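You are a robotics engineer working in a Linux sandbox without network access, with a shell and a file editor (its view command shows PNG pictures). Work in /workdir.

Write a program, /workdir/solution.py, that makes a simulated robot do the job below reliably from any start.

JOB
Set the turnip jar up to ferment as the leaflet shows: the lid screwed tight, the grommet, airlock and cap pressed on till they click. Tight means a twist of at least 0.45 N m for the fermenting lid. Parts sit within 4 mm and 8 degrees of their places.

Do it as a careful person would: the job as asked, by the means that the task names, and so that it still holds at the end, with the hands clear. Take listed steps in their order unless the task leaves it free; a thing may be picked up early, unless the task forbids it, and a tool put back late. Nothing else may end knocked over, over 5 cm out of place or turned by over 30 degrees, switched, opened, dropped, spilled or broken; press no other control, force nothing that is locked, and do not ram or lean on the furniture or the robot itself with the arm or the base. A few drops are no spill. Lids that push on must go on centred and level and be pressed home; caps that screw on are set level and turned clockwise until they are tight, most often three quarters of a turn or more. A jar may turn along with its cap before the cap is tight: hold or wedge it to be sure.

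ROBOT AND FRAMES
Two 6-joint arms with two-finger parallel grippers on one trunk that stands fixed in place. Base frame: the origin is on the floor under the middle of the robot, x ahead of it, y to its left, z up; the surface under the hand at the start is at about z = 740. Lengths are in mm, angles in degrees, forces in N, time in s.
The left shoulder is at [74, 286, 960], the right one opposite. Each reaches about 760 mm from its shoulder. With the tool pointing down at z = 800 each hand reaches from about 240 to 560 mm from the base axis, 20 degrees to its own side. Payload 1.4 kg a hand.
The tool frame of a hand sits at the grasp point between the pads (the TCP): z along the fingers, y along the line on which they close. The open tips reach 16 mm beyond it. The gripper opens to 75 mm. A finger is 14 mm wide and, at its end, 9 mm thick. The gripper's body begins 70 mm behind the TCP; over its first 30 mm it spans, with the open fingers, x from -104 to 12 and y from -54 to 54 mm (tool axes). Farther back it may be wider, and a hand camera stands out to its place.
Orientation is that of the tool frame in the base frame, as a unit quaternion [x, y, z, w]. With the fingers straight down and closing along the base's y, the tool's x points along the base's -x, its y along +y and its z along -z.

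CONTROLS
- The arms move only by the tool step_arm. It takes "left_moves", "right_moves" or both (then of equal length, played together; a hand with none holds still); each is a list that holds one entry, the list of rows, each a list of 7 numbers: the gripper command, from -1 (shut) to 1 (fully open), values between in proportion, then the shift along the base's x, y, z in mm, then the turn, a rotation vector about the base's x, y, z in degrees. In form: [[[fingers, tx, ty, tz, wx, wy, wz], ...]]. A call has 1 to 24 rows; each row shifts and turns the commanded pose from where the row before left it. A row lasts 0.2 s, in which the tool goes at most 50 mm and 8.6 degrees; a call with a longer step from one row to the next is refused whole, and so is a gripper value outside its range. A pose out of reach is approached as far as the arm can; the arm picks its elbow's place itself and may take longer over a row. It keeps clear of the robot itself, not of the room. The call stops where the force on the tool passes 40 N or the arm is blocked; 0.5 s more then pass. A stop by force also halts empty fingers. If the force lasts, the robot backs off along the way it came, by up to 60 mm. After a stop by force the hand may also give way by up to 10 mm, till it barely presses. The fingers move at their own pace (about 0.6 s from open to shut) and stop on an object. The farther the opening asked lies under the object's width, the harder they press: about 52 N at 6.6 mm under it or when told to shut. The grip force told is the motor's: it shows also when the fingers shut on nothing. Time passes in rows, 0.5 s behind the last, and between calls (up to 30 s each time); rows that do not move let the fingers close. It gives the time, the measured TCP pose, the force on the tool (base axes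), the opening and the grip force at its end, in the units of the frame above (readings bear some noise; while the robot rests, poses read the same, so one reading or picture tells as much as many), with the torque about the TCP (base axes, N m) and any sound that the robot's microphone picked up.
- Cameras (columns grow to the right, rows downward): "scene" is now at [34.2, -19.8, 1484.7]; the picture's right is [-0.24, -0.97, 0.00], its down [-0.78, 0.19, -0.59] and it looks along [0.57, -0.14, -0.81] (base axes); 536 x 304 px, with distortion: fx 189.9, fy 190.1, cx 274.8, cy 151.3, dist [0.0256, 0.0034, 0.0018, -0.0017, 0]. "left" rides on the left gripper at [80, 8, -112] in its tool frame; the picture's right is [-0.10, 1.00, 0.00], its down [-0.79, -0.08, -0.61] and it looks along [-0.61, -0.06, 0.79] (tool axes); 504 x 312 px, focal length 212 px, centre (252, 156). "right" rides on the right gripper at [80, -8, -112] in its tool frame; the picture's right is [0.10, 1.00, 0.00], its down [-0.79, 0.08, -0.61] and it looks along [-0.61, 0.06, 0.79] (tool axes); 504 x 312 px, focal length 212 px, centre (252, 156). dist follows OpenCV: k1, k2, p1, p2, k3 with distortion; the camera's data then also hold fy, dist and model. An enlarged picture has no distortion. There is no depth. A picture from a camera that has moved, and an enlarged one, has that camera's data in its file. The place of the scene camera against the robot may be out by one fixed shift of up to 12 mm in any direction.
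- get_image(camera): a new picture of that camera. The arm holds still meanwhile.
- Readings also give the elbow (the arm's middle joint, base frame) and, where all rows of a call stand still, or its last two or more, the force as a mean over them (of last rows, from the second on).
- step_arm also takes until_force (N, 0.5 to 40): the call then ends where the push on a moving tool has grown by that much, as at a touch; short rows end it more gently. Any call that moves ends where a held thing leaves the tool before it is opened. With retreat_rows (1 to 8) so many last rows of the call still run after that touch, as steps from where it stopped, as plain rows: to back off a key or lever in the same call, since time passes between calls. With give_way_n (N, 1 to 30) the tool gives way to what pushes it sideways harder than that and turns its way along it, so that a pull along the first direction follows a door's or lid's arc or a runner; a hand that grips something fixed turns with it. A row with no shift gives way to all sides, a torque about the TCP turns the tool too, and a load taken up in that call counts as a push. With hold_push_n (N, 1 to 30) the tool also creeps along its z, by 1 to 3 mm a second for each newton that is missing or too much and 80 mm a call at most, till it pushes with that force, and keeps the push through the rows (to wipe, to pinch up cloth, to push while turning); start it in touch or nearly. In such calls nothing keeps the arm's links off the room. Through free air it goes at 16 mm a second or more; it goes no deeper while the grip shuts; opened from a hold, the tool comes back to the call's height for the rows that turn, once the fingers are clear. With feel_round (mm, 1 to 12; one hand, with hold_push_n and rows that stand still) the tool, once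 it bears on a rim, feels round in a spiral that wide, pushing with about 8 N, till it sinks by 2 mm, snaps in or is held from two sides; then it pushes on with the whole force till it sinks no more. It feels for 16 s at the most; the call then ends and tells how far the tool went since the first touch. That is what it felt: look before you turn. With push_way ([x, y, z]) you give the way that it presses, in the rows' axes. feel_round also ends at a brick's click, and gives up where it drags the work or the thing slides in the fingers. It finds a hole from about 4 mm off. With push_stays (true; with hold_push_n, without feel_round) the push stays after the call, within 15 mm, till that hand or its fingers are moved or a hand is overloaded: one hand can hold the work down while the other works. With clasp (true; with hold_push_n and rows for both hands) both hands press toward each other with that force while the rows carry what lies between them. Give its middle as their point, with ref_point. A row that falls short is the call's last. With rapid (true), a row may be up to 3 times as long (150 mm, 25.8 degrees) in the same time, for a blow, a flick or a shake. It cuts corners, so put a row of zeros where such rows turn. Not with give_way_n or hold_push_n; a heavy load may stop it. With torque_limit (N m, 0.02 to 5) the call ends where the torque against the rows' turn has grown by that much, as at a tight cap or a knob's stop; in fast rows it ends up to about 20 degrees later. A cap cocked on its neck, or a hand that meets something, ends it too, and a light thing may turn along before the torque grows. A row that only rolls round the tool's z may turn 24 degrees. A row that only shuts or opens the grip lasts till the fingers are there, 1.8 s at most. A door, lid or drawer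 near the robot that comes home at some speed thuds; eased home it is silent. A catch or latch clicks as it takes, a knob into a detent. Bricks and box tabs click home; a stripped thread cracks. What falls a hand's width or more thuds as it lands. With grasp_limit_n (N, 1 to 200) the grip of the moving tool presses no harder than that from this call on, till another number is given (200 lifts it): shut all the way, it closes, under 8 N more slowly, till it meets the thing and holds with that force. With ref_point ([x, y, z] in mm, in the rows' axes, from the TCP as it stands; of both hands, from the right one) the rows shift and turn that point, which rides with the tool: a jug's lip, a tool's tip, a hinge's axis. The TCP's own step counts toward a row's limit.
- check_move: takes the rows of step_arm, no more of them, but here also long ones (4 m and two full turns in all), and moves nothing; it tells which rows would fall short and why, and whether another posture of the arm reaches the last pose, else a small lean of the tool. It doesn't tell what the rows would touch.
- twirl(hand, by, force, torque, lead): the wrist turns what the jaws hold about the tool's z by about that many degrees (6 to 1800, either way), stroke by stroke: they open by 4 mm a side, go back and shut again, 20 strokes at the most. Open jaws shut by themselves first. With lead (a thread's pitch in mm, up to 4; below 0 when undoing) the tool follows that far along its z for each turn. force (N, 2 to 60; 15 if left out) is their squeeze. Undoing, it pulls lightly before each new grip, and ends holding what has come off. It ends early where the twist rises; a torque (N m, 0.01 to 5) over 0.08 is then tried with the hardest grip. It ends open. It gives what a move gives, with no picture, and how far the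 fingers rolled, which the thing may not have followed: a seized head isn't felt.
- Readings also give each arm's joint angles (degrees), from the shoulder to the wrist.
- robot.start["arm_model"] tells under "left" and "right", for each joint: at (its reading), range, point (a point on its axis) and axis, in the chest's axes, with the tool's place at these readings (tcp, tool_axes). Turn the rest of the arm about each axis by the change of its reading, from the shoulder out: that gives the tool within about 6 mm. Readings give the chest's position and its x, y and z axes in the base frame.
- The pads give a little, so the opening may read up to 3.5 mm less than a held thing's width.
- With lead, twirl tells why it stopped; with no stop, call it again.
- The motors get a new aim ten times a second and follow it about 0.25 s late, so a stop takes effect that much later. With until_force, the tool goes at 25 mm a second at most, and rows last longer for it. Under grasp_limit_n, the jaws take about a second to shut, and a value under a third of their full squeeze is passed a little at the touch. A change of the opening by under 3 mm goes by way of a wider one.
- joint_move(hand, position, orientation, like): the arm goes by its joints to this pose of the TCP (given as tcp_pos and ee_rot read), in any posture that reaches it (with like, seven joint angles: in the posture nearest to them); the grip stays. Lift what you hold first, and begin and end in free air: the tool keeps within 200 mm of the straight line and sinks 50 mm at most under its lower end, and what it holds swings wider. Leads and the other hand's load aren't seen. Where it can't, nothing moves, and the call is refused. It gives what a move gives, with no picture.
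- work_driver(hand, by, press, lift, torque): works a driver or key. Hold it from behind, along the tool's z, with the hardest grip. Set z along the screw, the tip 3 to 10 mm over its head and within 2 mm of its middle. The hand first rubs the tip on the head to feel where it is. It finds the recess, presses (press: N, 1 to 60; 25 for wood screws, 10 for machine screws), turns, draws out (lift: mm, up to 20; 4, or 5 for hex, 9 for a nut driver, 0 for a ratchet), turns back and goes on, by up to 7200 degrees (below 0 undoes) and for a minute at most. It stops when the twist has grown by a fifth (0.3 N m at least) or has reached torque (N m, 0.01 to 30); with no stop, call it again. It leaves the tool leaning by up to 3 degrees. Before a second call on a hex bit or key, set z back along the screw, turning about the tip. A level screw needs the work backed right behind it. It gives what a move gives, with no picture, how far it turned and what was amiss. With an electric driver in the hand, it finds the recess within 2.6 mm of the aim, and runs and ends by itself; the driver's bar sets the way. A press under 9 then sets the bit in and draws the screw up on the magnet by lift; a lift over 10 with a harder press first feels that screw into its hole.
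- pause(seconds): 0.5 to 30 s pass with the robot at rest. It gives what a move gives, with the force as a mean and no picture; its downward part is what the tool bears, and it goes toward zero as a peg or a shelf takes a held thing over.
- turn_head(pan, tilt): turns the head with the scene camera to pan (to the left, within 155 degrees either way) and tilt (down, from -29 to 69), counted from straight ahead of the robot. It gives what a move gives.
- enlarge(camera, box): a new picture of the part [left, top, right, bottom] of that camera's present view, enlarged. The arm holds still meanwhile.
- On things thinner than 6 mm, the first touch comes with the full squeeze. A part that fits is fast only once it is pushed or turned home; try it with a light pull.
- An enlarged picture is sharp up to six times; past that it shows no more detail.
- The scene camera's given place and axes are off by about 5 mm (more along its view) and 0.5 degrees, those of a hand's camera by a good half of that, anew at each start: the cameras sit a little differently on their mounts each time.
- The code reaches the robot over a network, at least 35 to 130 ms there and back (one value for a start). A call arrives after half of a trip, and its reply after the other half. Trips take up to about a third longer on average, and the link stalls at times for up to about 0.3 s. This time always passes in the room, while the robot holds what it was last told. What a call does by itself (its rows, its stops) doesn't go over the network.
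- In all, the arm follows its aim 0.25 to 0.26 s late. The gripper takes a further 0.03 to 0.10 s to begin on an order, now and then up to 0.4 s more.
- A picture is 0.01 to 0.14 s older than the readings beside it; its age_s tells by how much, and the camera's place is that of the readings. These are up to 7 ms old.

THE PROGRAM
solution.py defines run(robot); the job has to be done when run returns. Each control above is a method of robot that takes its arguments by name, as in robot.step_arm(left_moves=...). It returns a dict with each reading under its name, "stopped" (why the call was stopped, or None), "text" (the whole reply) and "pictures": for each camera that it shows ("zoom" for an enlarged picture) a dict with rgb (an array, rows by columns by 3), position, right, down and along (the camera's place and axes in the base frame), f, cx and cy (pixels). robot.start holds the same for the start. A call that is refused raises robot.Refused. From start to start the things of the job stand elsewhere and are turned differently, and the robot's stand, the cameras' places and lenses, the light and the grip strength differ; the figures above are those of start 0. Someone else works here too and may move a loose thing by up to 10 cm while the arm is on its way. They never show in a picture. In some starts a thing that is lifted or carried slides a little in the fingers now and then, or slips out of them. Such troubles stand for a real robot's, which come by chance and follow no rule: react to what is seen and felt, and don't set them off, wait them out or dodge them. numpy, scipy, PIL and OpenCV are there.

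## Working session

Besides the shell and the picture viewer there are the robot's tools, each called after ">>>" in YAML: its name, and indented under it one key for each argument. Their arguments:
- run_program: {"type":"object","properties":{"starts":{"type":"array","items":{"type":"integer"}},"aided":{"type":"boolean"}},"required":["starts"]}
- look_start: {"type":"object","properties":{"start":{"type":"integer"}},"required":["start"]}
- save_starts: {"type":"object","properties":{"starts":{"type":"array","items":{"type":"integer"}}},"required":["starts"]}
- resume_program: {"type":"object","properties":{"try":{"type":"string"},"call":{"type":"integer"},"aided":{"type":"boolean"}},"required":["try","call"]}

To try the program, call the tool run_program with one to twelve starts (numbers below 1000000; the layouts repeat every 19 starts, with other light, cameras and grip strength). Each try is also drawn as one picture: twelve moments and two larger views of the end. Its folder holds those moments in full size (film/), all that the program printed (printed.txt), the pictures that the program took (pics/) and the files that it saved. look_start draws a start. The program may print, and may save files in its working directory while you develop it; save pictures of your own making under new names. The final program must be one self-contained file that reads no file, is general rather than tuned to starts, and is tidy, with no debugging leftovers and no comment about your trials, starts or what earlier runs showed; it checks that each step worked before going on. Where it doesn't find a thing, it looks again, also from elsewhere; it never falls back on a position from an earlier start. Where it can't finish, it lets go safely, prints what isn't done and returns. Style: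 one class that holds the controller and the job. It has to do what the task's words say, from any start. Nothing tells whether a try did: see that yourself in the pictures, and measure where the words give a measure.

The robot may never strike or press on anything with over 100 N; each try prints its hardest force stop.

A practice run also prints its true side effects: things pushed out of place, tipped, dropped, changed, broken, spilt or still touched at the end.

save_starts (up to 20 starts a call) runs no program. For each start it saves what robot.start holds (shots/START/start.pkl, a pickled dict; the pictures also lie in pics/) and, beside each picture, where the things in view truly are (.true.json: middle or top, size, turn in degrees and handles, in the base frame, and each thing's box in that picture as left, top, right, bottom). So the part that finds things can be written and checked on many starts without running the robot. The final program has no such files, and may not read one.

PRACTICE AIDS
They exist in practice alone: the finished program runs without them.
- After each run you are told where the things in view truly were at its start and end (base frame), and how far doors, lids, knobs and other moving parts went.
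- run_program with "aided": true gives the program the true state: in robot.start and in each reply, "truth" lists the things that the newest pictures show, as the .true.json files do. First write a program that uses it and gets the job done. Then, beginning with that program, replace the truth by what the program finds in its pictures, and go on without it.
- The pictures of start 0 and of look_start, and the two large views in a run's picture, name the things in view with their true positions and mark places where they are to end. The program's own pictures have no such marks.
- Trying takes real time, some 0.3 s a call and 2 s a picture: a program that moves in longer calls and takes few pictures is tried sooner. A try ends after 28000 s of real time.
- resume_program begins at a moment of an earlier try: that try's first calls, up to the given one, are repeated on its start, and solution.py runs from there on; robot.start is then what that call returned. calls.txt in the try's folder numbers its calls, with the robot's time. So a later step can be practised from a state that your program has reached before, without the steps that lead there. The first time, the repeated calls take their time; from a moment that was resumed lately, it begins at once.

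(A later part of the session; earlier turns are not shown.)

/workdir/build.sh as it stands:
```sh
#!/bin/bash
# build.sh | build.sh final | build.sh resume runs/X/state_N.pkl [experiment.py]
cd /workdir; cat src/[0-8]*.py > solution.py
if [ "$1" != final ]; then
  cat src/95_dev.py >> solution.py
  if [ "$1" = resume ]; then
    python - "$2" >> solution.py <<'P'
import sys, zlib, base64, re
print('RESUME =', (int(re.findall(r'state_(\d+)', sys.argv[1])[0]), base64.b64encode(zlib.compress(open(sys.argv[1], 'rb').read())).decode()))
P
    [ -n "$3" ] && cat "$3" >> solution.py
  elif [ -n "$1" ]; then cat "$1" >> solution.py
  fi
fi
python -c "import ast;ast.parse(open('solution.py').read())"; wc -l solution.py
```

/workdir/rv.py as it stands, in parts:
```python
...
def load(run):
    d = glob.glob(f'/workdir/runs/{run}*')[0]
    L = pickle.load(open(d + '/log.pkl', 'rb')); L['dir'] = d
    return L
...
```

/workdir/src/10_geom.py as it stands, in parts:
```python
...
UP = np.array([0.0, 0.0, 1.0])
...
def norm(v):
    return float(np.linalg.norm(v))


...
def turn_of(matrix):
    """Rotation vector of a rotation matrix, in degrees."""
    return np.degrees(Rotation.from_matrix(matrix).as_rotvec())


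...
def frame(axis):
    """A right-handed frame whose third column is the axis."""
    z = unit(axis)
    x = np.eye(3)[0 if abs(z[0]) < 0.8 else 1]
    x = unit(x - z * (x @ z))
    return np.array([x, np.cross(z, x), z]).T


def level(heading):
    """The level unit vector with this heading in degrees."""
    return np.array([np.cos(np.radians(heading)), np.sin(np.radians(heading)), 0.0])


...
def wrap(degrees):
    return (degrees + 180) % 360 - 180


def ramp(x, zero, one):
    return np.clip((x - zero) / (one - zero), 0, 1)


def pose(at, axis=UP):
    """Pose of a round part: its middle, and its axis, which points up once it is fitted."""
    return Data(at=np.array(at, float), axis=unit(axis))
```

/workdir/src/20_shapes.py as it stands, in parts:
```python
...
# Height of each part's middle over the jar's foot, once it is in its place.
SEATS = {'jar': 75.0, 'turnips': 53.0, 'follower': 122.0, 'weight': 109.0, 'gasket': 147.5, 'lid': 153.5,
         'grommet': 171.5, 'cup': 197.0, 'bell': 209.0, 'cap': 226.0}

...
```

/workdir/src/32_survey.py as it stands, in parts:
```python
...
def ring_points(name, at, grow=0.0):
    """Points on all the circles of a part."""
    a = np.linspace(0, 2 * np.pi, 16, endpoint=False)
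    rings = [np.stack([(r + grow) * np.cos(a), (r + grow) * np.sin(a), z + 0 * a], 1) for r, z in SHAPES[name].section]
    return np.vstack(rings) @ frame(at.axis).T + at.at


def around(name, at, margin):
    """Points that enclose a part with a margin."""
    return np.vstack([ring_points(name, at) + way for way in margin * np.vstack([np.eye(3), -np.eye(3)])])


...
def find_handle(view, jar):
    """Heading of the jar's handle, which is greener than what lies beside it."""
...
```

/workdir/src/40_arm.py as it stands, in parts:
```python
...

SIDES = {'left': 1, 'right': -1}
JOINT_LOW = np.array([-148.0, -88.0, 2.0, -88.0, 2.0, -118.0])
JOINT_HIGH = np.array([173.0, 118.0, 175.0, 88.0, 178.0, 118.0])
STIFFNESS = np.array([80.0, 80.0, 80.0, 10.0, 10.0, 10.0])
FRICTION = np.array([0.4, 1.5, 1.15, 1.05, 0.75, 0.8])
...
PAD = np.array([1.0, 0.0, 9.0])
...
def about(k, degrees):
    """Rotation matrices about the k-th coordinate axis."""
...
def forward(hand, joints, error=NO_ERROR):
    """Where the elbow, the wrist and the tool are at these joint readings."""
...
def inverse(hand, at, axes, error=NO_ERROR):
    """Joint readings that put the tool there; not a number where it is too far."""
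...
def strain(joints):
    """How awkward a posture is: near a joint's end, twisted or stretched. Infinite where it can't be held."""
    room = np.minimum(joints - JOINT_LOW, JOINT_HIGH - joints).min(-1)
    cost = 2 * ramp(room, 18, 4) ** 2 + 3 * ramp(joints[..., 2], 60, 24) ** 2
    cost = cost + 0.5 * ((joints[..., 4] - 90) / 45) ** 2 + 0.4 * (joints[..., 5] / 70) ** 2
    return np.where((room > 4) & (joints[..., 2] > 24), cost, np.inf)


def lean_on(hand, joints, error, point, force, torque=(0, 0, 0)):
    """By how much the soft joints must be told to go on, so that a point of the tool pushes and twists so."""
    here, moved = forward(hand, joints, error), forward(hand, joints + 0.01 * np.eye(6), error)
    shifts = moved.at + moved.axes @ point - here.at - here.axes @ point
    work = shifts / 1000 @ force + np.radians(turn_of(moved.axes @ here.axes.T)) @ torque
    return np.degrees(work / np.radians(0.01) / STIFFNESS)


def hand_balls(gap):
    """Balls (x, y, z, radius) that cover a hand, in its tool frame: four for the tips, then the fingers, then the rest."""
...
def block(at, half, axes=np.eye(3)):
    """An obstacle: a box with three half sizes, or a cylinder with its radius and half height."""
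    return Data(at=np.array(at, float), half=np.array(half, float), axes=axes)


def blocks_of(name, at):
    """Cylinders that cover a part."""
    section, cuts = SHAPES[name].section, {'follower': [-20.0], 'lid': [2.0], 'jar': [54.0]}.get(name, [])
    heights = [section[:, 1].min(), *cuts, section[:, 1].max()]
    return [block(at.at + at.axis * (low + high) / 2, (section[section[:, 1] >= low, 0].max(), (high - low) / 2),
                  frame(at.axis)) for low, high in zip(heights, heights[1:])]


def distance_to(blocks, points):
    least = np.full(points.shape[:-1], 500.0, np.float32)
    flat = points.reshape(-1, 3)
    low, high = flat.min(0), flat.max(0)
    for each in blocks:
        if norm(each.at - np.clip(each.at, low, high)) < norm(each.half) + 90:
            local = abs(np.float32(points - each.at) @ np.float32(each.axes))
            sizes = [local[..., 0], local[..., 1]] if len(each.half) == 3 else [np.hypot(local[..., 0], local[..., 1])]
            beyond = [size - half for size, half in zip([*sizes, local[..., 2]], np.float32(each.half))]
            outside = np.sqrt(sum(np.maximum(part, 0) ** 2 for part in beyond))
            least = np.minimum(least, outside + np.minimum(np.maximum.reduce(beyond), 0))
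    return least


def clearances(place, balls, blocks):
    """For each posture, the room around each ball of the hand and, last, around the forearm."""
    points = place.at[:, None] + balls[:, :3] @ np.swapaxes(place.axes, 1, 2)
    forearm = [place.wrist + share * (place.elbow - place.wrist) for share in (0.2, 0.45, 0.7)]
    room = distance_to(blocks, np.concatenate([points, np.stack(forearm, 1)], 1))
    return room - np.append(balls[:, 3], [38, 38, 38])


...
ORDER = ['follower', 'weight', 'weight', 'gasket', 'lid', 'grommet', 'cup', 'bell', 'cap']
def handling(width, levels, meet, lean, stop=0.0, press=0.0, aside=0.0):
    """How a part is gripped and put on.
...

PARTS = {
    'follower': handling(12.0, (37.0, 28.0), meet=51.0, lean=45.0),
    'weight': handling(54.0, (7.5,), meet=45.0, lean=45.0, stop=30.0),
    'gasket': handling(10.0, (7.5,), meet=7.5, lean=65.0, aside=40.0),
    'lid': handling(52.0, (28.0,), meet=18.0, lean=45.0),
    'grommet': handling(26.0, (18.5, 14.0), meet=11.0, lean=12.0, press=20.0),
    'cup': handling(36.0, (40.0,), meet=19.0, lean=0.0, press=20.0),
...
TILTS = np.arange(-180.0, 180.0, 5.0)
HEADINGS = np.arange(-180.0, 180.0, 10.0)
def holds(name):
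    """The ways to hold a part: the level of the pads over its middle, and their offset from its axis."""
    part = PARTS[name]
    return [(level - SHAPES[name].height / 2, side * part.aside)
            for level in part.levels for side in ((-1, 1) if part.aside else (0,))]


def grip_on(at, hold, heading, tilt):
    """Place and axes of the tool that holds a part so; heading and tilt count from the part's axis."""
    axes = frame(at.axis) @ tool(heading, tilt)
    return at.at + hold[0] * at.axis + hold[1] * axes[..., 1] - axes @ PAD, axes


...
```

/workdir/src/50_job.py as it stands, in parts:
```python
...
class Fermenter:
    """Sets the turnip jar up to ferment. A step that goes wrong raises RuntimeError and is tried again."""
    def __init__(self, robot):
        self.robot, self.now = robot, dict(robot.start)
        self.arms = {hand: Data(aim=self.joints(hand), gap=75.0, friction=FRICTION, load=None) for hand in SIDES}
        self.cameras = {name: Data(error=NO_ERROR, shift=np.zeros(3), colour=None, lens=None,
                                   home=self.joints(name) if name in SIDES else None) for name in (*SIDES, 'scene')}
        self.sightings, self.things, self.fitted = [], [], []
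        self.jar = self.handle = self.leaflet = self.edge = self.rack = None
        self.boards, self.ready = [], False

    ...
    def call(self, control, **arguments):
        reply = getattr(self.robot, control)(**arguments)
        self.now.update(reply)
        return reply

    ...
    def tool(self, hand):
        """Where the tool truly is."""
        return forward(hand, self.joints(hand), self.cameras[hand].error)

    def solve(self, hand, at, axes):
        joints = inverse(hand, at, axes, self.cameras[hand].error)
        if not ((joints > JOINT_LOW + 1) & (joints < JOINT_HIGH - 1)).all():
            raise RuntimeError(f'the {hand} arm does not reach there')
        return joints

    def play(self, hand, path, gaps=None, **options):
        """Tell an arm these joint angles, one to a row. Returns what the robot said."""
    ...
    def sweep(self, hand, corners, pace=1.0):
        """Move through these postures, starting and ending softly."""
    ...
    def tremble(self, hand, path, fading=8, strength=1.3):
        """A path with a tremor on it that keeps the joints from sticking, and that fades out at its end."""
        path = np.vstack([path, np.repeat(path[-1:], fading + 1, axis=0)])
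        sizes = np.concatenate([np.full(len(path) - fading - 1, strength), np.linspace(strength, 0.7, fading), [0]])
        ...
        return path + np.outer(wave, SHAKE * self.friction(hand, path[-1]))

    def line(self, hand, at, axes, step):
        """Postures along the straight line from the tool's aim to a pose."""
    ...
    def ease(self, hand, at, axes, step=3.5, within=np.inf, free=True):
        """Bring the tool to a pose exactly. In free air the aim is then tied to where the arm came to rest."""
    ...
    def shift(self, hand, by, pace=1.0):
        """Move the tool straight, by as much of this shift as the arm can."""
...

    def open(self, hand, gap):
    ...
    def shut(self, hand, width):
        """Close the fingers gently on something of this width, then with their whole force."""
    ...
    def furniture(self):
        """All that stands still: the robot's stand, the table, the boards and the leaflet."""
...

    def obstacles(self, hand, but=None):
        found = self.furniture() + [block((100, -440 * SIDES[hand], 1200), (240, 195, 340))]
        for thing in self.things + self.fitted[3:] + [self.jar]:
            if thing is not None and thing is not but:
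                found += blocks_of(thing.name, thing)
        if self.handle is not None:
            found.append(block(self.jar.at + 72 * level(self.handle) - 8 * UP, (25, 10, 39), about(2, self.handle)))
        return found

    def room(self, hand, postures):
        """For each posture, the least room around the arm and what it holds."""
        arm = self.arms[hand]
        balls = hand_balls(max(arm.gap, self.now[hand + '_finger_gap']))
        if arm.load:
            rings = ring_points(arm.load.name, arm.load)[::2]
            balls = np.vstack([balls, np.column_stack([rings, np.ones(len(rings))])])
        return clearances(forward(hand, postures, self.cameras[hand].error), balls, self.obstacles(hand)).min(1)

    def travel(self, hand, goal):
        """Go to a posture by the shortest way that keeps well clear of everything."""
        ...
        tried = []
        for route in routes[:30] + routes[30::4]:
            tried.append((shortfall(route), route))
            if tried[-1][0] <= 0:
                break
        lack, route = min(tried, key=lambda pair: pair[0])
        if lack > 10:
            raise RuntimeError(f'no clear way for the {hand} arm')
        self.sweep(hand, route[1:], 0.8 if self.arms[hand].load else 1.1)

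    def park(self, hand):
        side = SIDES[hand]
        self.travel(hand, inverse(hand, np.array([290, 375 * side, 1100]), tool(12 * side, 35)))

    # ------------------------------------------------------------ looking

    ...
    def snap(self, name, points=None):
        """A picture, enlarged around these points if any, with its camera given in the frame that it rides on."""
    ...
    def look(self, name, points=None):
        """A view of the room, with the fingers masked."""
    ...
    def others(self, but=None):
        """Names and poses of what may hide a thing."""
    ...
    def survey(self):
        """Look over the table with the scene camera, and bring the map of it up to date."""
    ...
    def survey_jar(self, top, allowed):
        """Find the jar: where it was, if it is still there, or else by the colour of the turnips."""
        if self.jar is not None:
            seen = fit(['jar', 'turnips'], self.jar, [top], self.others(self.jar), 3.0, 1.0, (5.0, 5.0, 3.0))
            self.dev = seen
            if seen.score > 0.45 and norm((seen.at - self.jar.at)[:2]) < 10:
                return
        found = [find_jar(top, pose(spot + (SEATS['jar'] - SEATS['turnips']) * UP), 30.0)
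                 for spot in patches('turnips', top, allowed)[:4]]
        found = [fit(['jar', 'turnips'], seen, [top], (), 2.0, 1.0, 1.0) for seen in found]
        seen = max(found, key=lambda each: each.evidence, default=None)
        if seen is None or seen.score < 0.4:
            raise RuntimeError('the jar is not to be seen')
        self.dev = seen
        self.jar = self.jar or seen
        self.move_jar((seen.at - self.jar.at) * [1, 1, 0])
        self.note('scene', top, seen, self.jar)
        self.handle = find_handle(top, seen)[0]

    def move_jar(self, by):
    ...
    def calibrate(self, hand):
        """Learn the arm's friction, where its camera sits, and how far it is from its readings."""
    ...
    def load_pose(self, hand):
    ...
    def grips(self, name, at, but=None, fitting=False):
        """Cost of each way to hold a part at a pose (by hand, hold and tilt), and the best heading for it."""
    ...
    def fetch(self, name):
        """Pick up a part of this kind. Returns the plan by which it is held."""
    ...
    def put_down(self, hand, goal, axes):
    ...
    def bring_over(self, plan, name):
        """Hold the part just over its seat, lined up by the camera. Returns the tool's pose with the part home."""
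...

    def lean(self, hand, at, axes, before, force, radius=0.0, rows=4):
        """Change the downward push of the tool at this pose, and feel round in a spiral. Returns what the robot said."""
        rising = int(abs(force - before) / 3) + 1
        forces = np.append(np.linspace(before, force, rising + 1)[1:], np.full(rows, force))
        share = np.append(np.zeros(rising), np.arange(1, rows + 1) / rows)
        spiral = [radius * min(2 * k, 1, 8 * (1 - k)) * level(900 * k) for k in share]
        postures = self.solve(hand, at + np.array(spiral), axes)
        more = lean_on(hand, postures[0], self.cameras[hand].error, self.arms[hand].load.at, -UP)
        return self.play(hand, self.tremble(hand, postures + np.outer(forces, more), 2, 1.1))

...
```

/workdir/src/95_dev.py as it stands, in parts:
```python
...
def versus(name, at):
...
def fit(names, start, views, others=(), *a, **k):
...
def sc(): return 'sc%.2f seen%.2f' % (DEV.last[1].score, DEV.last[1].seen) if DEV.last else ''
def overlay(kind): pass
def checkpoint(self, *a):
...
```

```bash
cd /workdir && cat runs/019_start6/printed.txt | cut -c1-140 | grep -v -e inspect -e survey | head -90
```

```text
[47 67s] --- step 3 gasket cpu0
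[57 74s] pick gasket left [ 2.6 40. ] 25.0 hd-10->-40 cost-0.9 
[66 91s] load sc0.88 seen0.79 gap 9.9 [  1.3 -40.1  12.3] phi24.4 [535.7 220.9 786.3] T1.1 err [-3.3 -3.1  1.3] trueT2 yaw-86.0
[69 97s] sight sc0.86 seen0.75 jar [409.5   3.5 817.9] T0.6 err [-0.9 -7.3  2.9] trueT0 yaw-81.0
[72 104s] load sc0.87 seen0.80 gap 9.8 [  0.8 -40.3  13. ] phi24.3 [410.    3.6 904.4] T0.6 err [-1.  -5.4  1.4] trueT1 yaw-116.0
[73 104s] seat sc0.77 seen0.62 jar [409.5   6.5 816.4] T0.4 err [-0.9 -4.3  1.4] trueT0 yaw-81.0
  touch [-0.8  0.7  0.2] 7.5
gasket lowered [-1.2 -0.2  0.3]
  press 4.0 [-1.7  0.4 -0.8] [-1.2, 0.5, 2.4] [407.6   6.9 888.2] T0.3 err [-2.4 -5.1  0.2] trueT0 yaw-116.0
  confirm gasket sc0.89 seen0.92 [409.6   6.7 890.6] T0.8 err [-0.4 -4.3  2.6] trueT0 yaw-115.0 over jar [  0.1   0.2 149.2]
[82 123s] --- step 4 lid cpu6
[93 134s] pick lid right [10.1  0. ] 30.0 hd10->40 cost-1.5 
[102 152s] load sc0.80 seen0.85 gap 51.0 [ 6.6  0.5 17.9] phi30.2 [ 557.5 -152.1  785.6] T2.9 err [ 0.5 -4.1  1.6] trueT3 yaw-6.0
[104 157s] sight sc0.92 seen0.65 gasket [409.6   9.6 888.7] T0.8 err [-0.4 -1.4  0.7] trueT0 yaw-115.0
[107 163s] load sc0.78 seen0.84 gap 51.0 [ 6.3  0.3 18. ] phi30.1 [407.8   6.7 915.8] T1.1 err [-0.2 -2.3  1.8] trueT1 yaw24.0
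[108 163s] seat sc0.81 seen0.24 jar [409.1  10.  814.9] T0.8 err [-1.3 -0.8 -0.1] trueT0 yaw-81.0
  touch [ 0.2  0.  14.7] 18.0
  enter [-1.4 -1.6  7.8] [2.9, 1.8, 0.1]
lid lowered [-0.9 -1.1  7.5]
  press 4.0 [-0.8 -1.6  6.9] [0.0, -0.5, 5.5] [408.3   8.7 902. ] T0.5 err [-0.7 -2.3  1. ] trueT0 yaw24.0
0 0.0 got -0.2 [-0.5 -1.7 -1.4] [-0.2, -0.1, 4.9] 0.02 [([409.0, 11.0, 901.0], 0, 24.0)] [-81.0]
0 -50.0 got -48.3 [-1.  -1.8 -1.9] [-1.2, -2.5, 3.4] 0.14 [([409.0, 10.0, 901.0], 0, -24.0)] [-82.0]
0 -48.25774898377561 got -48.7 [-0.1 -1.  -0.7] [0.0, -0.5, -1.9] 0.02 [([409.0, 11.0, 901.0], 0, -24.0)] [-82.0]
1 50.0 got 49.8 [-1.6  0.5  4.6] [1.0, -0.9, 10.4] 0.04 [([409.0, 11.0, 901.0], 0, -19.0)] [-82.0]
1 -50.0 got -49.0 [ 1.3 -2.   2.5] [0.7, 0.8, 10.5] 0.08 [([409.0, 11.0, 899.0], 0, -118.0)] [-82.0]
1 -48.956379817806656 got -49.2 [ 2.  -1.3  3.8] [-2.0, -3.0, 0.3] 0.07 [([409.0, 11.0, 899.0], 0, -118.0)] [-82.0]
2 50.0 got 49.9 [-1.2 -0.8 -2.6] [-3.0, -0.5, 6.0] -0.04 [([409.0, 11.0, 900.0], 0, -104.0)] [-82.0]
2 -50.0 got -49.6 [ 0.6 -1.4 -4.3] [0.0, -0.7, 7.0] 0.13 [([409.0, 11.0, 899.0], 0, 157.0)] [-82.0]
2 -49.643883940731975 got -49.7 [ 1.1 -1.2 -3.1] [0.9, 0.7, 0.6] 0.04 [([409.0, 11.0, 899.0], 0, 157.0)] [-82.0]
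3 50.0 got 50.0 [-0.2  0.4 -1.5] [-0.9, 0.8, 9.6] 0.05 [([409.0, 11.0, 899.0], 0, 173.0)] [-82.0]
3 -50.0 got -48.7 [ 2.4 -1.6 -3.4] [0.8, -0.2, 7.6] 0.02 [([409.0, 11.0, 898.0], 0, 73.0)] [-82.0]
3 -48.67198807134431 got -48.5 [ 2.9 -1.4 -2. ] [2.7, 0.9, 1.9] 0.02 [([409.0, 10.0, 898.0], 0, 73.0)] [-82.0]
4 50.0 got 49.9 [-0.1 -0.2 -4.6] [-3.9, -2.0, 7.6] -0.05 [([409.0, 11.0, 898.0], 0, 93.0)] [-82.0]
4 -50.0 got -48.6 [ 1.8 -2.5 -6.5] [-1.7, -2.5, 7.0] 0.11 [([409.0, 11.0, 897.0], 0, -4.0)] [-83.0]
4 -48.59003328509057 got -48.3 [ 2.9 -2.3 -5. ] [-1.1, -2.0, 0.0] 0.0 [([409.0, 10.0, 897.0], 0, -3.0)] [-83.0]
5 50.0 got 49.9 [ -4.7  -7.4 -15.1] [0.8, 0.6, 27.9] -0.05 [([409.0, 11.0, 897.0], 0, 16.0)] [-82.0]
5 30.0 got 31.3 [ -6.1  -6.6 -15.9] [3.2, 3.4, 28.6] 0.14 [([409.0, 10.0, 897.0], 0, -3.0)] [-82.0]
5 10.0 got 11.3 [ -6.3  -6.2 -16.7] [1.9, 1.2, 27.7] 0.14 [([409.0, 11.0, 896.0], 0, -23.0)] [-83.0]
5 -10.0 got -9.0 [ -6.4  -6.1 -17.1] [2.4, 0.4, 28.4] 0.1 [([409.0, 11.0, 896.0], 0, -43.0)] [-83.0]
5 -30.0 got -29.0 [ -6.3  -5.4 -17.1] [0.5, 0.8, 27.7] 0.09 [([409.0, 11.0, 896.0], 0, -63.0)] [-83.0]
5 -50.0 got -48.9 [ -6.   -5.1 -16.6] [2.2, 1.0, 28.9] 0.05 [([409.0, 11.0, 896.0], 0, -83.0)] [-83.0]
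5 -48.943499249710264 got -48.9 [-1.  -1.2 -6.3] [1.0, -0.3, 0.1] -0.03 [([409.0, 10.0, 896.0], 0, -83.0)] [-82.0]
6 50.0 got 49.9 [ -4.5  -4.7 -16. ] [-0.4, 0.5, 27.3] 0.0 [([409.0, 10.0, 896.0], 0, -62.0)] [-82.0]
6 30.0 got 31.4 [ -4.7  -4.6 -16.6] [4.5, 4.3, 28.8] 0.17 [([409.0, 10.0, 896.0], 0, -81.0)] [-82.0]
6 10.0 got 11.4 [ -4.3  -4.6 -17.4] [2.3, 1.1, 27.7] 0.13 [([409.0, 10.0, 896.0], 0, -101.0)] [-82.0]
6 -10.0 got -8.9 [ -3.9  -5.  -17.9] [1.7, 1.6, 27.6] 0.13 [([409.0, 10.0, 895.0], 0, -122.0)] [-82.0]
6 -30.0 got -29.0 [ -3.9  -5.3 -17.6] [2.0, 0.8, 27.1] 0.12 [([409.0, 10.0, 895.0], 0, -142.0)] [-82.0]
6 -50.0 got -48.6 [ -3.9  -5.3 -17.7] [1.8, -1.1, 27.9] 0.31 [([409.0, 11.0, 895.0], 0, -162.0)] [-83.0]
6 -48.55200793816098 got -48.7 [ 1.3 -1.4 -7.1] [2.0, 1.4, -0.2] -0.01 [([408.0, 11.0, 895.0], 0, -161.0)] [-83.0]
7 50.0 got 49.9 [ -5.2  -6.  -17. ] [-4.6, 0.5, 26.1] -0.16 [([408.0, 11.0, 895.0], 0, -161.0)] [-83.0]
7 30.0 got 34.4 [ -8.1  -7.5 -17.8] [3.2, 1.1, 29.0] 0.64 [([406.0, 9.0, 895.0], 0, -176.0)] [-95.0]
7 10.0 got 14.7 [ -9.3  -6.8 -18.1] [3.1, 1.4, 28.3] 0.59 [([405.0, 10.0, 895.0], 0, 165.0)] [-114.0]
7 -10.0 got -5.6 [-10.1  -6.1 -18.3] [3.1, 2.0, 29.1] 0.59 [([404.0, 11.0, 895.0], 0, 145.0)] [-134.0]
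7 -30.0 got -25.5 [ -8.6  -3.3 -18.3] [0.9, -0.2, 28.3] 0.55 [([404.0, 14.0, 895.0], 0, 126.0)] [-153.0]
7 -50.0 got -46.0 [ -3.9  -0.9 -17.9] [1.6, 0.4, 27.7] 0.45 [([409.0, 17.0, 895.0], 0, 106.0)] [-173.0]
7 -45.963781965972856 got -45.1 [ 1.2  2.5 -7.2] [2.1, 4.8, 1.7] 0.01 [([407.0, 17.0, 895.0], 0, 107.0)] [-172.0]
8 50.0 got 50.4 [ -6.   -6.2 -16.9] [-0.6, -0.3, 29.2] 0.01 [([408.0, 17.0, 895.0], 0, 108.0)] [-171.0]
8 30.0 got 33.9 [ -8.7  -4.4 -17.7] [2.8, 0.2, 29.5] 0.69 [([408.0, 18.0, 895.0], 0, 92.0)] [173.0]
8 10.0 got 14.6 [ -7.6  -3.8 -18.4] [0.1, 0.1, 28.8] 0.61 [([410.0, 18.0, 895.0], 0, 73.0)] [154.0]
8 -10.0 got -6.1 [ -5.7  -4.1 -18.5] [-0.8, -1.7, 27.8] 0.48 [([412.0, 17.0, 895.0], 0, 52.0)] [134.0]
8 -30.0 got -25.9 [ -4.1  -0.8 -18.1] [2.6, 3.2, 27.8] 0.6 [([415.0, 18.0, 895.0], 0, 33.0)] [114.0]
8 -50.0 got -46.2 [ -1.1  -0.9 -18. ] [3.8, 0.9, 28.1] 0.5 [([419.0, 15.0, 895.0], 0, 12.0)] [94.0]
8 -46.19197084270953 got -46.0 [ 5.2  0.9 -7.2] [-0.4, 0.5, 0.2] 0.03 [([418.0, 14.0, 895.0], 0, 13.0)] [95.0]
9 50.0 got 49.8 [  1.4  -5.7 -16.6] [-0.6, -1.3, 28.7] 0.03 [([417.0, 15.0, 895.0], 0, 15.0)] [97.0]
9 30.0 got 32.4 [ -5.3  -8.9 -17.7] [4.6, 0.7, 30.4] 0.54 [([412.0, 11.0, 895.0], 0, -2.0)] [80.0]
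9 10.0 got 13.8 [-10.3  -6.8 -18.1] [2.4, 0.2, 31.1] 0.58 [([407.0, 14.0, 895.0], 0, -20.0)] [62.0]
[199 404s] STOPPED stopped in row 6 (right hand): the arm was blocked; the commanded pose is now the measured one
[199 404s] RAISE step the right arm stopped: stopped in row 6 (right hand): the arm was blocked; the commanded pose is now the measured one 
on.py", line 1766, in experiment
    self.work()
    ~~~~~~~~~^^
  File "solution.py", line 1675, in work
    self.step()
    ~~~~~~~~~^^
  File "solution.py", line 1703, in new
    r = old(self, *a, **k)
  File "solution.py", line 1668, in step
    self.insert(plan, name)
    ~~~~~~~~~~~^^^^^^^^^^^^
  File "solution.py", line 1636, in insert
    self.screw(hand, plan)
    ~~~~~~~~~~^^^^^^^^^^^^
  File "solution.py", line 1604, in screw
    got = go(angles, [force] * len(angles), down)
  File "solution.py", line 1594, in go
    self.play(hand, self.tremble(hand, np.array(path), 1, 1.0))
    ~~~~~~~~~^^^^^^^^^^^^^^^^^^^^^^^^^^^^^^^^^^^^^^^^^^^^^^^^^^
  File "solution.py", line 942, in play
    raise RuntimeError(f"the {hand} arm stopped: {reply['stopped']}")
RuntimeError: the right arm stopped: stopped in row 6 (right hand): the arm was blocked; the commanded pose is now the measured one
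```

```bash
cd /workdir
python - <<'E'
p='src/20_shapes.py'; s=open(p).read()
s=s.replace("'gasket': 147.5, 'lid': 153.5,","'gasket': 148.0, 'lid': 155.0,").replace("'grommet': 171.5, 'cup': 197.0, 'bell': 209.0, 'cap': 226.0","'grommet': 173.0, 'cup': 198.5, 'bell': 210.0, 'cap': 227.5")
open(p,'w').write(s)
p='src/40_arm.py'; s=open(p).read()
s=s.replace("STIFFNESS = np.array([80.0, 80.0, 80.0, 10.0, 10.0, 10.0])","STIFFNESS = np.array([74.0, 74.0, 74.0, 9.4, 9.4, 9.4])")
s=s.replace("'lid': handling(52.0, (28.0,), meet=18.0, lean=45.0),","'lid': handling(52.0, (29.0,), meet=16.0, lean=45.0, stop=6.0, press=4.0),")
s=s.replace("'follower': handling(12.0, (37.0, 28.0), meet=51.0, lean=45.0),","'follower': handling(12.0, (37.0, 28.0), meet=52.0, lean=45.0, press=1.0),")
s=s.replace("meet=7.5, lean=65.0, aside=40.0)","meet=7.5, lean=65.0, press=4.0, aside=40.0)")
s=s.replace("press=20.0","press=CLICK").replace("PARTS = {","CLICK = 28.0\nPARTS = {")
s=s.replace('''def distance_to(''','''def arm_blocks(place):
    """Boxes that cover a hand, and a cylinder that covers its forearm."""
    boxes = (((-20, 0, -28), (32, 45, 42)), ((-45, 0, -85), (59, 58, 18)), ((-44, 0, -170), (42, 42, 80)),
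             ((55, 0, -122), (50, 22, 24)))
    forearm = block((place.wrist + place.elbow) / 2, (42, 135), frame(place.elbow - place.wrist))
    return [block(place.at + place.axes @ middle, half, place.axes) for middle, half in boxes] + [forearm]


def handle_block(jar, heading):
    return block(jar.at + 72 * level(heading) - 8 * UP, (25, 10, 39), about(2, heading))


def distance_to(''')
s=s.replace("SIDES = {'left': 1, 'right': -1}","SIDES = {'left': 1, 'right': -1}\nOTHER = {'left': 'right', 'right': 'left'}")
open(p,'w').write(s)

p='src/50_job.py'; s=open(p).read()
old=s[s.index("    def obstacles(self"):s.index("    def room(self")]
new='''    def obstacles(self, hand, *but):
        """What an arm must keep clear of, but for these things."""
        found = self.furniture() + [block((100, -440 * SIDES[hand], 1200), (240, 195, 340))]
        if not self.arms[OTHER[hand]].parked:
            found += arm_blocks(self.tool(OTHER[hand]))
        for thing in self.things + self.fitted[3:] + [self.jar]:
            if thing is not None and all(thing is not other for other in but):
                found += blocks_of(thing.name, thing)
        if self.handle is not None and all(other != 'handle' for other in but if isinstance(other, str)):
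            found.append(handle_block(self.jar, self.handle))
        return found

'''
s=s.replace(old,new)
s=s.replace("friction=FRICTION, load=None) for hand in SIDES}","friction=FRICTION, load=None, parked=True)\n                     for hand in SIDES}")
s=s.replace("        self.sweep(hand, route[1:], 0.8 if self.arms[hand].load else 1.1)\n","        self.arms[hand].parked = False\n        self.sweep(hand, route[1:], 0.8 if self.arms[hand].load else 1.1)\n")
s=s.replace("""        self.travel(hand, inverse(hand, np.array([290, 375 * side, 1100]), tool(12 * side, 35)))
""","""        self.travel(hand, inverse(hand, np.array([290, 375 * side, 1100]), tool(12 * side, 35)))
        self.arms[hand].parked = True
""")
s=s.replace('''            if seen.score > 0.45 and norm((seen.at - self.jar.at)[:2]) < 10:
                return
''','''            if seen.score > 0.45 and norm((seen.at - self.jar.at)[:2]) < 12:
                heading, plain = find_handle(top, seen)
                self.handle = heading if plain > 0.02 else self.handle
                return
''')
s=s.replace("self.boards, self.ready = [], False","self.boards, self.ready, self.snug, self.tight = [], False, False, False")
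s=s[:s.index("    def lean(self")]+'''    def pushing(self, hand, postures, forces):
        """What to tell the arm, so that the part in its fingers pushes down with these forces in these postures."""
        error, point = self.cameras[hand].error, self.arms[hand].load.at
        return np.array([q + lean_on(hand, q, error, point, -force * UP) for q, force in zip(postures, forces)])

    def lean(self, hand, at, axes, before, force, radius=0.0, rows=4):
        """Change the tool's downward push at this pose, and feel round in a spiral. Returns what the robot said."""
        rising = int(abs(force - before) / 3) + 1
        forces = np.append(np.linspace(before, force, rising + 1)[1:], np.full(rows, force))
        shares = np.append(np.zeros(rising), np.arange(1, rows + 1) / rows)
        spiral = [radius * min(2 * share, 1, 8 * (1 - share)) * level(900 * share) for share in shares]
        path = self.pushing(hand, self.solve(hand, at + np.array(spiral), axes), forces)
        return self.play(hand, self.tremble(hand, path, 2, 1.1))

    def height_over(self, hand, at):
        return float(self.tool(hand).at[2] - at[2])

    def enter(self, hand, at, axes, meet):
        """Feel the part into the mouth of its seat. Tells whether it has sunk in."""
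        self.ease(hand, at + (meet + 4) * UP, axes, 2.0, within=1.5)
        self.play(hand, self.tremble(hand, self.line(hand, at + (meet - 9) * UP, axes, 1.5), 3))
        dbg('touch', self.tool(hand).at - at, meet)
        for radius in (2.5, 4.5):
            height = self.height_over(hand, at)
            if height < meet - 5:
                break
            self.lean(hand, at + (height - 1) * UP, axes, 1.5, 3.0, radius, 18)
            dbg('enter', self.tool(hand).at - at, self.now[hand + '_force'])
        return self.height_over(hand, at) < meet - 5

    def press(self, hand, at, axes, most):
        """Press the part down, ever harder up to a force. Tells whether it has clicked."""
        before, clicked = 0.0, False
        for force in np.append(np.arange(4.0, most, 4.0), most):
            clicked, before = 'click' in self.lean(hand, at, axes, before, force), force
            dbg('press', force, self.tool(hand).at - at, self.now[hand + '_force'], versus(self.arms[hand].load.name, self.load_pose(hand)))
            if clicked:
                break
        self.lean(hand, at + (self.height_over(hand, at) + 0.35 * before) * UP, axes, before, 0.0, rows=1)
        return clicked

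    def insert(self, plan, name):
        hand, part = plan.hand, PARTS[name]
        for _ in range(3):
            at, axes, meet = self.bring_over(plan, name)
            if self.enter(hand, at, axes, meet) or name in ('gasket', 'grommet', 'cap'):
                break
            self.shift(hand, 25 * UP, 0.3)
        else:
            raise RuntimeError(f'the {name} does not go in')
        stop = part.stop - (part.meet - meet)
        if name == 'weight':
            at[:2] += (self.jar.at - self.seat(name).at)[:2]
        if part.press < CLICK:
            self.play(hand, self.tremble(hand, self.line(hand, at + stop * UP, axes, 2.5), 5))
        dbg(name, 'lowered', self.tool(hand).at - at)
        if part.press:
            self.press(hand, at + stop * UP, axes, part.press)
        seat = self.seat(name)
        self.open(hand, part.width + (7 if name == 'weight' else 14))
        self.fitted.append(Data(name=name, at=seat.at, axis=UP))
        self.shift(hand, (meet - stop + 35) * UP, 0.3)
        self.confirm(hand, name)

    def confirm(self, hand, name):
        part = self.fitted[-1]
        view = self.look(hand, around(name, part, 12.0))
        seen = fit(name, part, [view], self.others(part), 7.0, 6.0, (5.0, 5.0, 8.0))
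        dbg('confirm', name, sc(), versus(name, seen), 'over jar', seen.at - self.jar.at + 75 * UP)
        if seen.score > 0.5 and name in ('follower', 'cup'):
            part.at = seen.at

    # ------------------------------------------------------------ screwing the lid on

    def stroke_range(self, hand):
        """The cost of a hand's turning the lid, its tilt, and the headings between which it can turn it."""
        lid = self.fitted[4]
        costs = self.grips('lid', pose(lid.at), lid, fitting=True).all[list(SIDES).index(hand), 0]
        usable = (costs < costs.min() + 1.5) & (TILTS[:, None] > 10)
        k = np.argmax(usable.sum(1) - np.minimum(costs.min(1), 99))
        if not usable[k].any():
            return Data(cost=np.inf)
        first = last = costs[k].argmin()
        while usable[k, (first + 1) % len(HEADINGS)] and first - last < 10:
            first += 1
        while usable[k, last - 1] and first - last < 11:
            last -= 1
        return Data(cost=costs[k].min(), tilt=TILTS[k], first=10.0 * first - 180, last=10.0 * last - 180)

    def stroke(self, hand, way, degrees, force, step, enough):
        """Grip the lid's knob and turn it clockwise, pushing down, till the twist is enough. Returns the twist."""
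        lid, hold, arm = self.fitted[4], holds('lid')[0], self.arms[hand]
        grip = lambda heading: grip_on(pose(lid.at), hold, heading, way.tilt)
        self.open(hand, 72)
        at, axes = grip(way.first)
        self.travel(hand, self.solve(hand, at + 30 * UP, axes))
        self.ease(hand, at + 16 * UP, axes, 2.0)
        view = self.look(hand, around('lid', lid, 10.0))
        seen = fit('lid', lid, [view], (), 8.0, 2.0, (8.0, 8.0, 4.0))
        seen = fit('lid', seen, [view], (), 2.0, 2.0, 3.0)
        if seen.score < 0.45:
            raise RuntimeError('the lid is not where it was seen')
        self.move_jar((seen.at - lid.at) * [1, 1, 0])
        lid.at = seen.at
        self.ease(hand, *grip(way.first), 2.0, free=False)
        self.shut(hand, PARTS['lid'].width)
        here = self.tool(hand)
        arm.load = Data(name='lid', at=(lid.at - here.at) @ here.axes * [1, 0, 1], axis=here.axes[2])
        swung = lambda by: (lid.at + about(2, -by) @ (here.at - lid.at), about(2, -by) @ here.axes)
        self.lean(hand, *swung(0), 0.0, force, rows=1)
        turned = twist = 0.0
        while turned < degrees and twist < enough:
            angles = np.linspace(turned, min(turned + step, degrees), int(step / 5) + 2)[1:]
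            self.play(hand, self.pushing(hand, [self.solve(hand, *swung(by)) for by in angles], [force] * len(angles)))
            turned, twist = angles[-1], self.now[hand + '_moment'][2]
            dbg('stroke', turned, twist, self.now[hand + '_force'], lid_truth(self))
        turned = -turn_of(self.tool(hand).axes @ here.axes.T)[2]
        self.lean(hand, *swung(turned), force, 0.0, rows=1)
        self.open(hand, 72)
        self.shift(hand, 35 * UP, 0.5)
        return twist

    def screw(self):
        """Run the lid down its thread till it is snug; its push on the table keeps the jar from turning so far."""
        ways = {hand: self.stroke_range(hand) for hand in SIDES}
        hand = min(SIDES, key=lambda hand: ways[hand].cost + self.arms[hand].parked)
        self.park(OTHER[hand])
        way = ways[hand]
        dbg(hand, way)
        for _ in range(int(1100 / (way.first - way.last))):
            if self.stroke(hand, way, way.first - way.last, 20.0, 25.0, 0.32) >= 0.32:
                self.snug = True
                return
        raise RuntimeError('the lid does not take its thread')

    def handle_grip(self, heading, aslant, tilt):
        axes = tool(heading + 180 + aslant, tilt)
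        return self.jar.at + 86 * level(heading) - axes @ (PAD - [0, 0, 6]), axes

    def plan_hold(self):
        """Which hand is to hold the jar's handle, how, and how far the jar must be turned for it first."""
        options = []
        slants, tilts = (each.ravel() for each in np.meshgrid(np.arange(-40, 41, 10.0), np.arange(40, 71, 10.0)))
        loose = np.vstack([[0, 0, 0], *(ring_points(thing.name, thing) for thing in self.things)])
        for by in range(0, 200, 10):
            heading = self.handle - by
            if by and distance_to([handle_block(self.jar, heading - 15)], loose).min() < 5:
                break
            for hand, side in SIDES.items():
                error, (at, axes) = self.cameras[hand].error, self.handle_grip(heading, slants, tilts)
                postures, backed = (inverse(hand, at - back * axes[..., 2], axes, error) for back in (0, 45))
                cost = (strain(postures) + strain(backed)) / 2 + (slants / 30) ** 2 + (by > 0) * (2 + by / 60)
                cost[abs(wrap(side * (heading + slants) - 110)) > 50] = np.inf
                for k in np.flatnonzero(np.isfinite(cost)):
                    room = clearances(forward(hand, np.array([postures[k], backed[k]]), error), hand_balls(44),
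                                      self.obstacles(hand, 'handle')).min()
                    if room > 6:
                        options.append(Data(cost=cost[k] + 3 * ramp(room, 18, 4) ** 2, hand=hand, by=by,
                                            aslant=slants[k], tilt=tilts[k]))
        return min(options, key=lambda option: option.cost, default=None)

    def hold_handle(self, hold):
        hand = hold.hand
        self.open(hand, 44)
        at, axes = self.handle_grip(self.handle, hold.aslant, hold.tilt)
        self.travel(hand, self.solve(hand, at - 45 * axes[:, 2], axes))
        self.look(hand, around('jar', self.jar, 30.0))
        self.ease(hand, at, axes, free=False)
        self.play(hand, [self.arms[hand].aim] * 8, [38, 32, 26, 20, 14, 0, 0, 0])
        dbg('handle', self.now[hand + '_finger_gap'], self.tool(hand).at - at, lid_truth(self))
        if not 5 < self.now[hand + '_finger_gap'] < 25:
            raise RuntimeError('the handle is not in the fingers')

    def tighten(self):
        """Twist the lid tight while the other hand holds the jar by its handle."""
        hold = self.plan_hold()
        dbg(hold)
        if hold is None:
            raise RuntimeError('no hand can hold the jar')
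        hand = OTHER[hold.hand]
        if hold.by:
            way = self.stroke_range(hand)
            self.stroke(hand, way, min(hold.by, way.first - way.last), 3.0, 50.0, TIGHT)
            self.handle -= min(hold.by, way.first - way.last)
            return
        self.hold_handle(hold)
        way = self.stroke_range(hand)
        dbg(way)
        for _ in range(4):
            self.tight = self.stroke(hand, way, min(way.first - way.last, 50), 16.0, 4.0, TIGHT) >= TIGHT
            if self.tight:
                break
        self.open(hold.hand, 44)
        self.shift(hold.hand, -50 * self.tool(hold.hand).axes[:, 2], 0.4)

    # ------------------------------------------------------------ the job

    def prepare(self):
        self.call('turn_head', pan=0, tilt=60)
        for hand in SIDES:
            self.park(hand)
        self.snap('scene')
        self.survey()
        for hand in SIDES:
            self.calibrate(hand)
            self.park(hand)

    def step(self):
        if len(self.fitted) == 5 and not self.snug:
            return self.screw()
        self.survey()
        if len(self.fitted) == 5 and not self.tight:
            return self.tighten()
        name = ORDER[len(self.fitted)]
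        plan = self.fetch(name)
        if plan.stopover:
            self.put_down(plan.hand, plan.stopover, plan.axes_there)
        else:
            self.insert(plan, name)

    def work(self):
        if not self.ready:
            self.prepare()
            self.ready = True
        troubles = 0
        while len(self.fitted) < len(ORDER):
            try:
                self.step()
            except RuntimeError as trouble:
                print('Trying again:', trouble)
                troubles += 1
                if troubles > 2 or any(arm.load for arm in self.arms.values()):
                    raise
        for hand in SIDES:
            self.park(hand)


def run(robot):
    Fermenter(robot).work()
'''
open(p,'w').write(s)
p='src/40_arm.py'; s=open(p).read()
s=s.replace("CLICK = 28.0\n","CLICK = 28.0\nTIGHT = 0.9\n"); open(p,'w').write(s)
p='src/95_dev.py'; s=open(p).read()
s=s.replace("def overlay(kind)","""def dbg(*a): print('   ', *a)
def lid_truth(self):
    t = self.now.get('truth') or []
    return [(x['centre'], x['tilt'], x['yaw']) for x in t if 'ing lid' in x['name']], [x['yaw'] for x in t if 'turnip' in x['name']]
def overlay(kind)""")
open(p,'w').write(s)
E
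./build.sh
```

```text
1903 solution.py
```

>>> run_program:
  starts: [6]
  aided: true

```text
start 6: the program ran to its end; ended at 182 s after 137 calls; force stops 0; side effects: pj jar is still touched; picture: runs/020_start6/film.png
truly, at the start (base frame, mm): turnip jar middle [407.0, 32.0, 815.0], turned -81.0 degrees; pickle follower middle [366.0, 247.0, 772.0], turned -155.0 degrees; stoneware weight middle [507.0, 360.0, 755.0], turned -103.0 degrees; stoneware weight middle [309.0, 343.0, 747.0], turned 90.0 degrees; jar gasket middle [548.0, 224.0, 761.0], turned -88.0 degrees; airlock bell middle [319.0, -250.0, 757.0], turned 129.0 degrees; fermenting lid middle [567.0, -146.0, 766.0], turned -5.0 degrees; lid grommet middle [381.0, -104.0, 758.0], turned -91.0 degrees; airlock cup middle [607.0, -283.0, 782.0], turned -83.0 degrees; airlock cap middle [448.0, -335.0, 752.0], turned -151.0 degrees; white fermenting board middle [491.0, 277.0, 748.0], turned -88.0 degrees; grey fermenting board middle [482.0, -197.0, 754.0], turned -87.0 degrees
truly, at the end (base frame, mm): turnip jar middle [264.0, 368.0, 989.0], turned -28.0 degrees; pickle follower middle [282.0, 357.0, 1037.0], turned -132.0 degrees; stoneware weight middle [282.0, 357.0, 1024.0], turned -111.0 degrees; stoneware weight middle [309.0, 343.0, 747.0], turned 90.0 degrees; jar gasket middle [548.0, 224.0, 761.0], turned -88.0 degrees; airlock bell middle [319.0, -250.0, 757.0], turned 129.0 degrees; fermenting lid middle [567.0, -146.0, 766.0], turned -5.0 degrees; lid grommet middle [381.0, -104.0, 758.0], turned -91.0 degrees; airlock cup middle [607.0, -283.0, 782.0], turned -83.0 degrees; airlock cap middle [448.0, -335.0, 752.0], turned -151.0 degrees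; white fermenting board middle [491.0, 277.0, 748.0], turned -88.0 degrees; grey fermenting board middle [482.0, -197.0, 754.0], turned -87.0 degrees
-1.4  1.3  2.8]
    press 1.0 [-1.6  1.6  2. ] [-0.7, 0.9, -0.3] [406.6   5.3 865.4] T0.1 err [-4.4 -6.7  2.4] trueT2 yaw176.0
    confirm follower sc0.94 seen0.85 [408.3   5.  866.1] T1.5 err [-1.7 -7.   4.1] trueT0 yaw175.0 over jar [  0.    1.3 124.7]
[78 115s] --- step 1 weight cpu21
[87 119s] survey ['wei', 'wei', 'gas', 'lid', 'gro', 'cup', 'bel_T163', 'cap'] jar [408.2   3.7 816.4] 98.0 sc0.55
[90 127s] inspect weight sc0.75 seen1.00 [504.4 356.  754.4] T0.0 err [-2.6 -4.  -0.6] trueT0 yaw-103.0
[90 127s] pick weight left [0.5 0. ] 25.0 hd20->-40 cost-0.9 
[94 134s] inspect weight sc0.58 seen1.00 [504.4 356.1 755. ] T0.0 err [-2.6 -3.9 -0. ] trueT0 yaw-103.0
[99 145s] load sc0.60 seen0.82 gap 53.3 [ 3.1 -0.3 10.4] phi25.3 [493.6 354.8 778.2] T2.9 err [-1.4 -2.2  2.2] trueT3 yaw-103.0
[101 149s] sight sc0.76 seen0.74 jar [408.2   4.7 818.2] T0.3 err [-2.2 -6.   3.2] trueT0 yaw-81.0
[104 156s] load sc0.63 seen0.83 gap 53.3 [ 3.4 -0.4 11. ] phi24.6 [407.1  10.2 901.4] T0.4 err [-0.9 -6.8  2.4] trueT2 yaw-163.0
[105 156s] seat sc0.92 seen0.71 follower [407.5   6.8 866.9] T1.4 err [-2.5 -5.2  4.9] trueT0 yaw175.0
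    touch [-0.2 -0.9 33.6] 45.0
    weight lowered [-0.6 -0.9 29.1]
    confirm weight sc0.23 seen0.91 [401.9   6.7 852.5] T14.9 err [ 13.9 -20.3  -8.5] trueT3 yaw-164.0 over jar [ -6.3   2.  109.3]
[112 172s] --- step 2 weight cpu27
[121 176s] RAISE survey the jar is not to be seen sc0.20 seen0.80
Trying again: the jar is not to be seen
[121 176s] --- step 2 weight cpu29
[129 176s] RAISE survey the jar is not to be seen sc0.24 seen0.73
Trying again: the jar is not to be seen
[129 176s] --- step 2 weight cpu32
[137 176s] RAISE survey the jar is not to be seen sc0.24 seen0.73
Trying again: the jar is not to be seen
Traceback (most recent call last):
  File "solution.py", line 1898, in run
    globals().get('experiment', Fermenter.work)(DEV.bot)
    ~~~~~~~~~~~~~~~~~~~~~~~~~~~~~~~~~~~~~~~~~~~^^^^^^^^^
  File "solution.py", line 1806, in work
    self.step()
    ~~~~~~~~~^^
  File "solution.py", line 1841, in new
    r = old(self, *a, **k)
  File "solution.py", line 1789, in step
    self.survey()
    ~~~~~~~~~~~^^
  File "solution.py", line 1841, in new
    r = old(self, *a, **k)
  File "solution.py", line 1208, in survey
    self.survey_jar(top, allowed)
    ~~~~~~~~~~~~~~~^^^^^^^^^^^^^^
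  File "solution.py", line 1228, in survey_jar
    raise RuntimeError('the jar is not to be seen')
RuntimeError: the jar is not to be seen

[137 176s] END cpu34
```

```bash
cd /workdir && cat runs/020_start6/printed.txt | cut -c1-150 | grep -v -e inspect -e survey -e ' load ' -e sight -e calib | head -150
```

```text
[45 58s] --- step 0 follower cpu14
[55 65s] pick follower left [13.  0.] 30.0 hd-10->-40 cost-1.5 
[70 95s] seat sc0.73 seen0.49 jar [408.2   3.7 816.4] T0.4 err [-2.1 -7.1  1.4] trueT0 yaw-81.0
    touch [-1.8  1.8 41.4] 52.0
    follower lowered [-1.4  1.3  2.8]
    press 1.0 [-1.6  1.6  2. ] [-0.7, 0.9, -0.3] [406.6   5.3 865.4] T0.1 err [-4.4 -6.7  2.4] trueT2 yaw176.0
    confirm follower sc0.94 seen0.85 [408.3   5.  866.1] T1.5 err [-1.7 -7.   4.1] trueT0 yaw175.0 over jar [  0.    1.3 124.7]
[78 115s] --- step 1 weight cpu21
[90 127s] pick weight left [0.5 0. ] 25.0 hd20->-40 cost-0.9 
[105 156s] seat sc0.92 seen0.71 follower [407.5   6.8 866.9] T1.4 err [-2.5 -5.2  4.9] trueT0 yaw175.0
    touch [-0.2 -0.9 33.6] 45.0
    weight lowered [-0.6 -0.9 29.1]
    confirm weight sc0.23 seen0.91 [401.9   6.7 852.5] T14.9 err [ 13.9 -20.3  -8.5] trueT3 yaw-164.0 over jar [ -6.3   2.  109.3]
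[112 172s] --- step 2 weight cpu27
Trying again: the jar is not to be seen
[121 176s] --- step 2 weight cpu29
Trying again: the jar is not to be seen
[129 176s] --- step 2 weight cpu32
Trying again: the jar is not to be seen
Traceback (most recent call last):
  File "solution.py", line 1898, in run
    globals().get('experiment', Fermenter.work)(DEV.bot)
    ~~~~~~~~~~~~~~~~~~~~~~~~~~~~~~~~~~~~~~~~~~~^^^^^^^^^
  File "solution.py", line 1806, in work
    self.step()
    ~~~~~~~~~^^
  File "solution.py", line 1841, in new
    r = old(self, *a, **k)
  File "solution.py", line 1789, in step
  File "solution.py", line 1841, in new
    r = old(self, *a, **k)
    ~~~~~~~~~~~~~~~^^^^^^^^^^^^^^
RuntimeError: the jar is not to be seen

[137 176s] END cpu34
```

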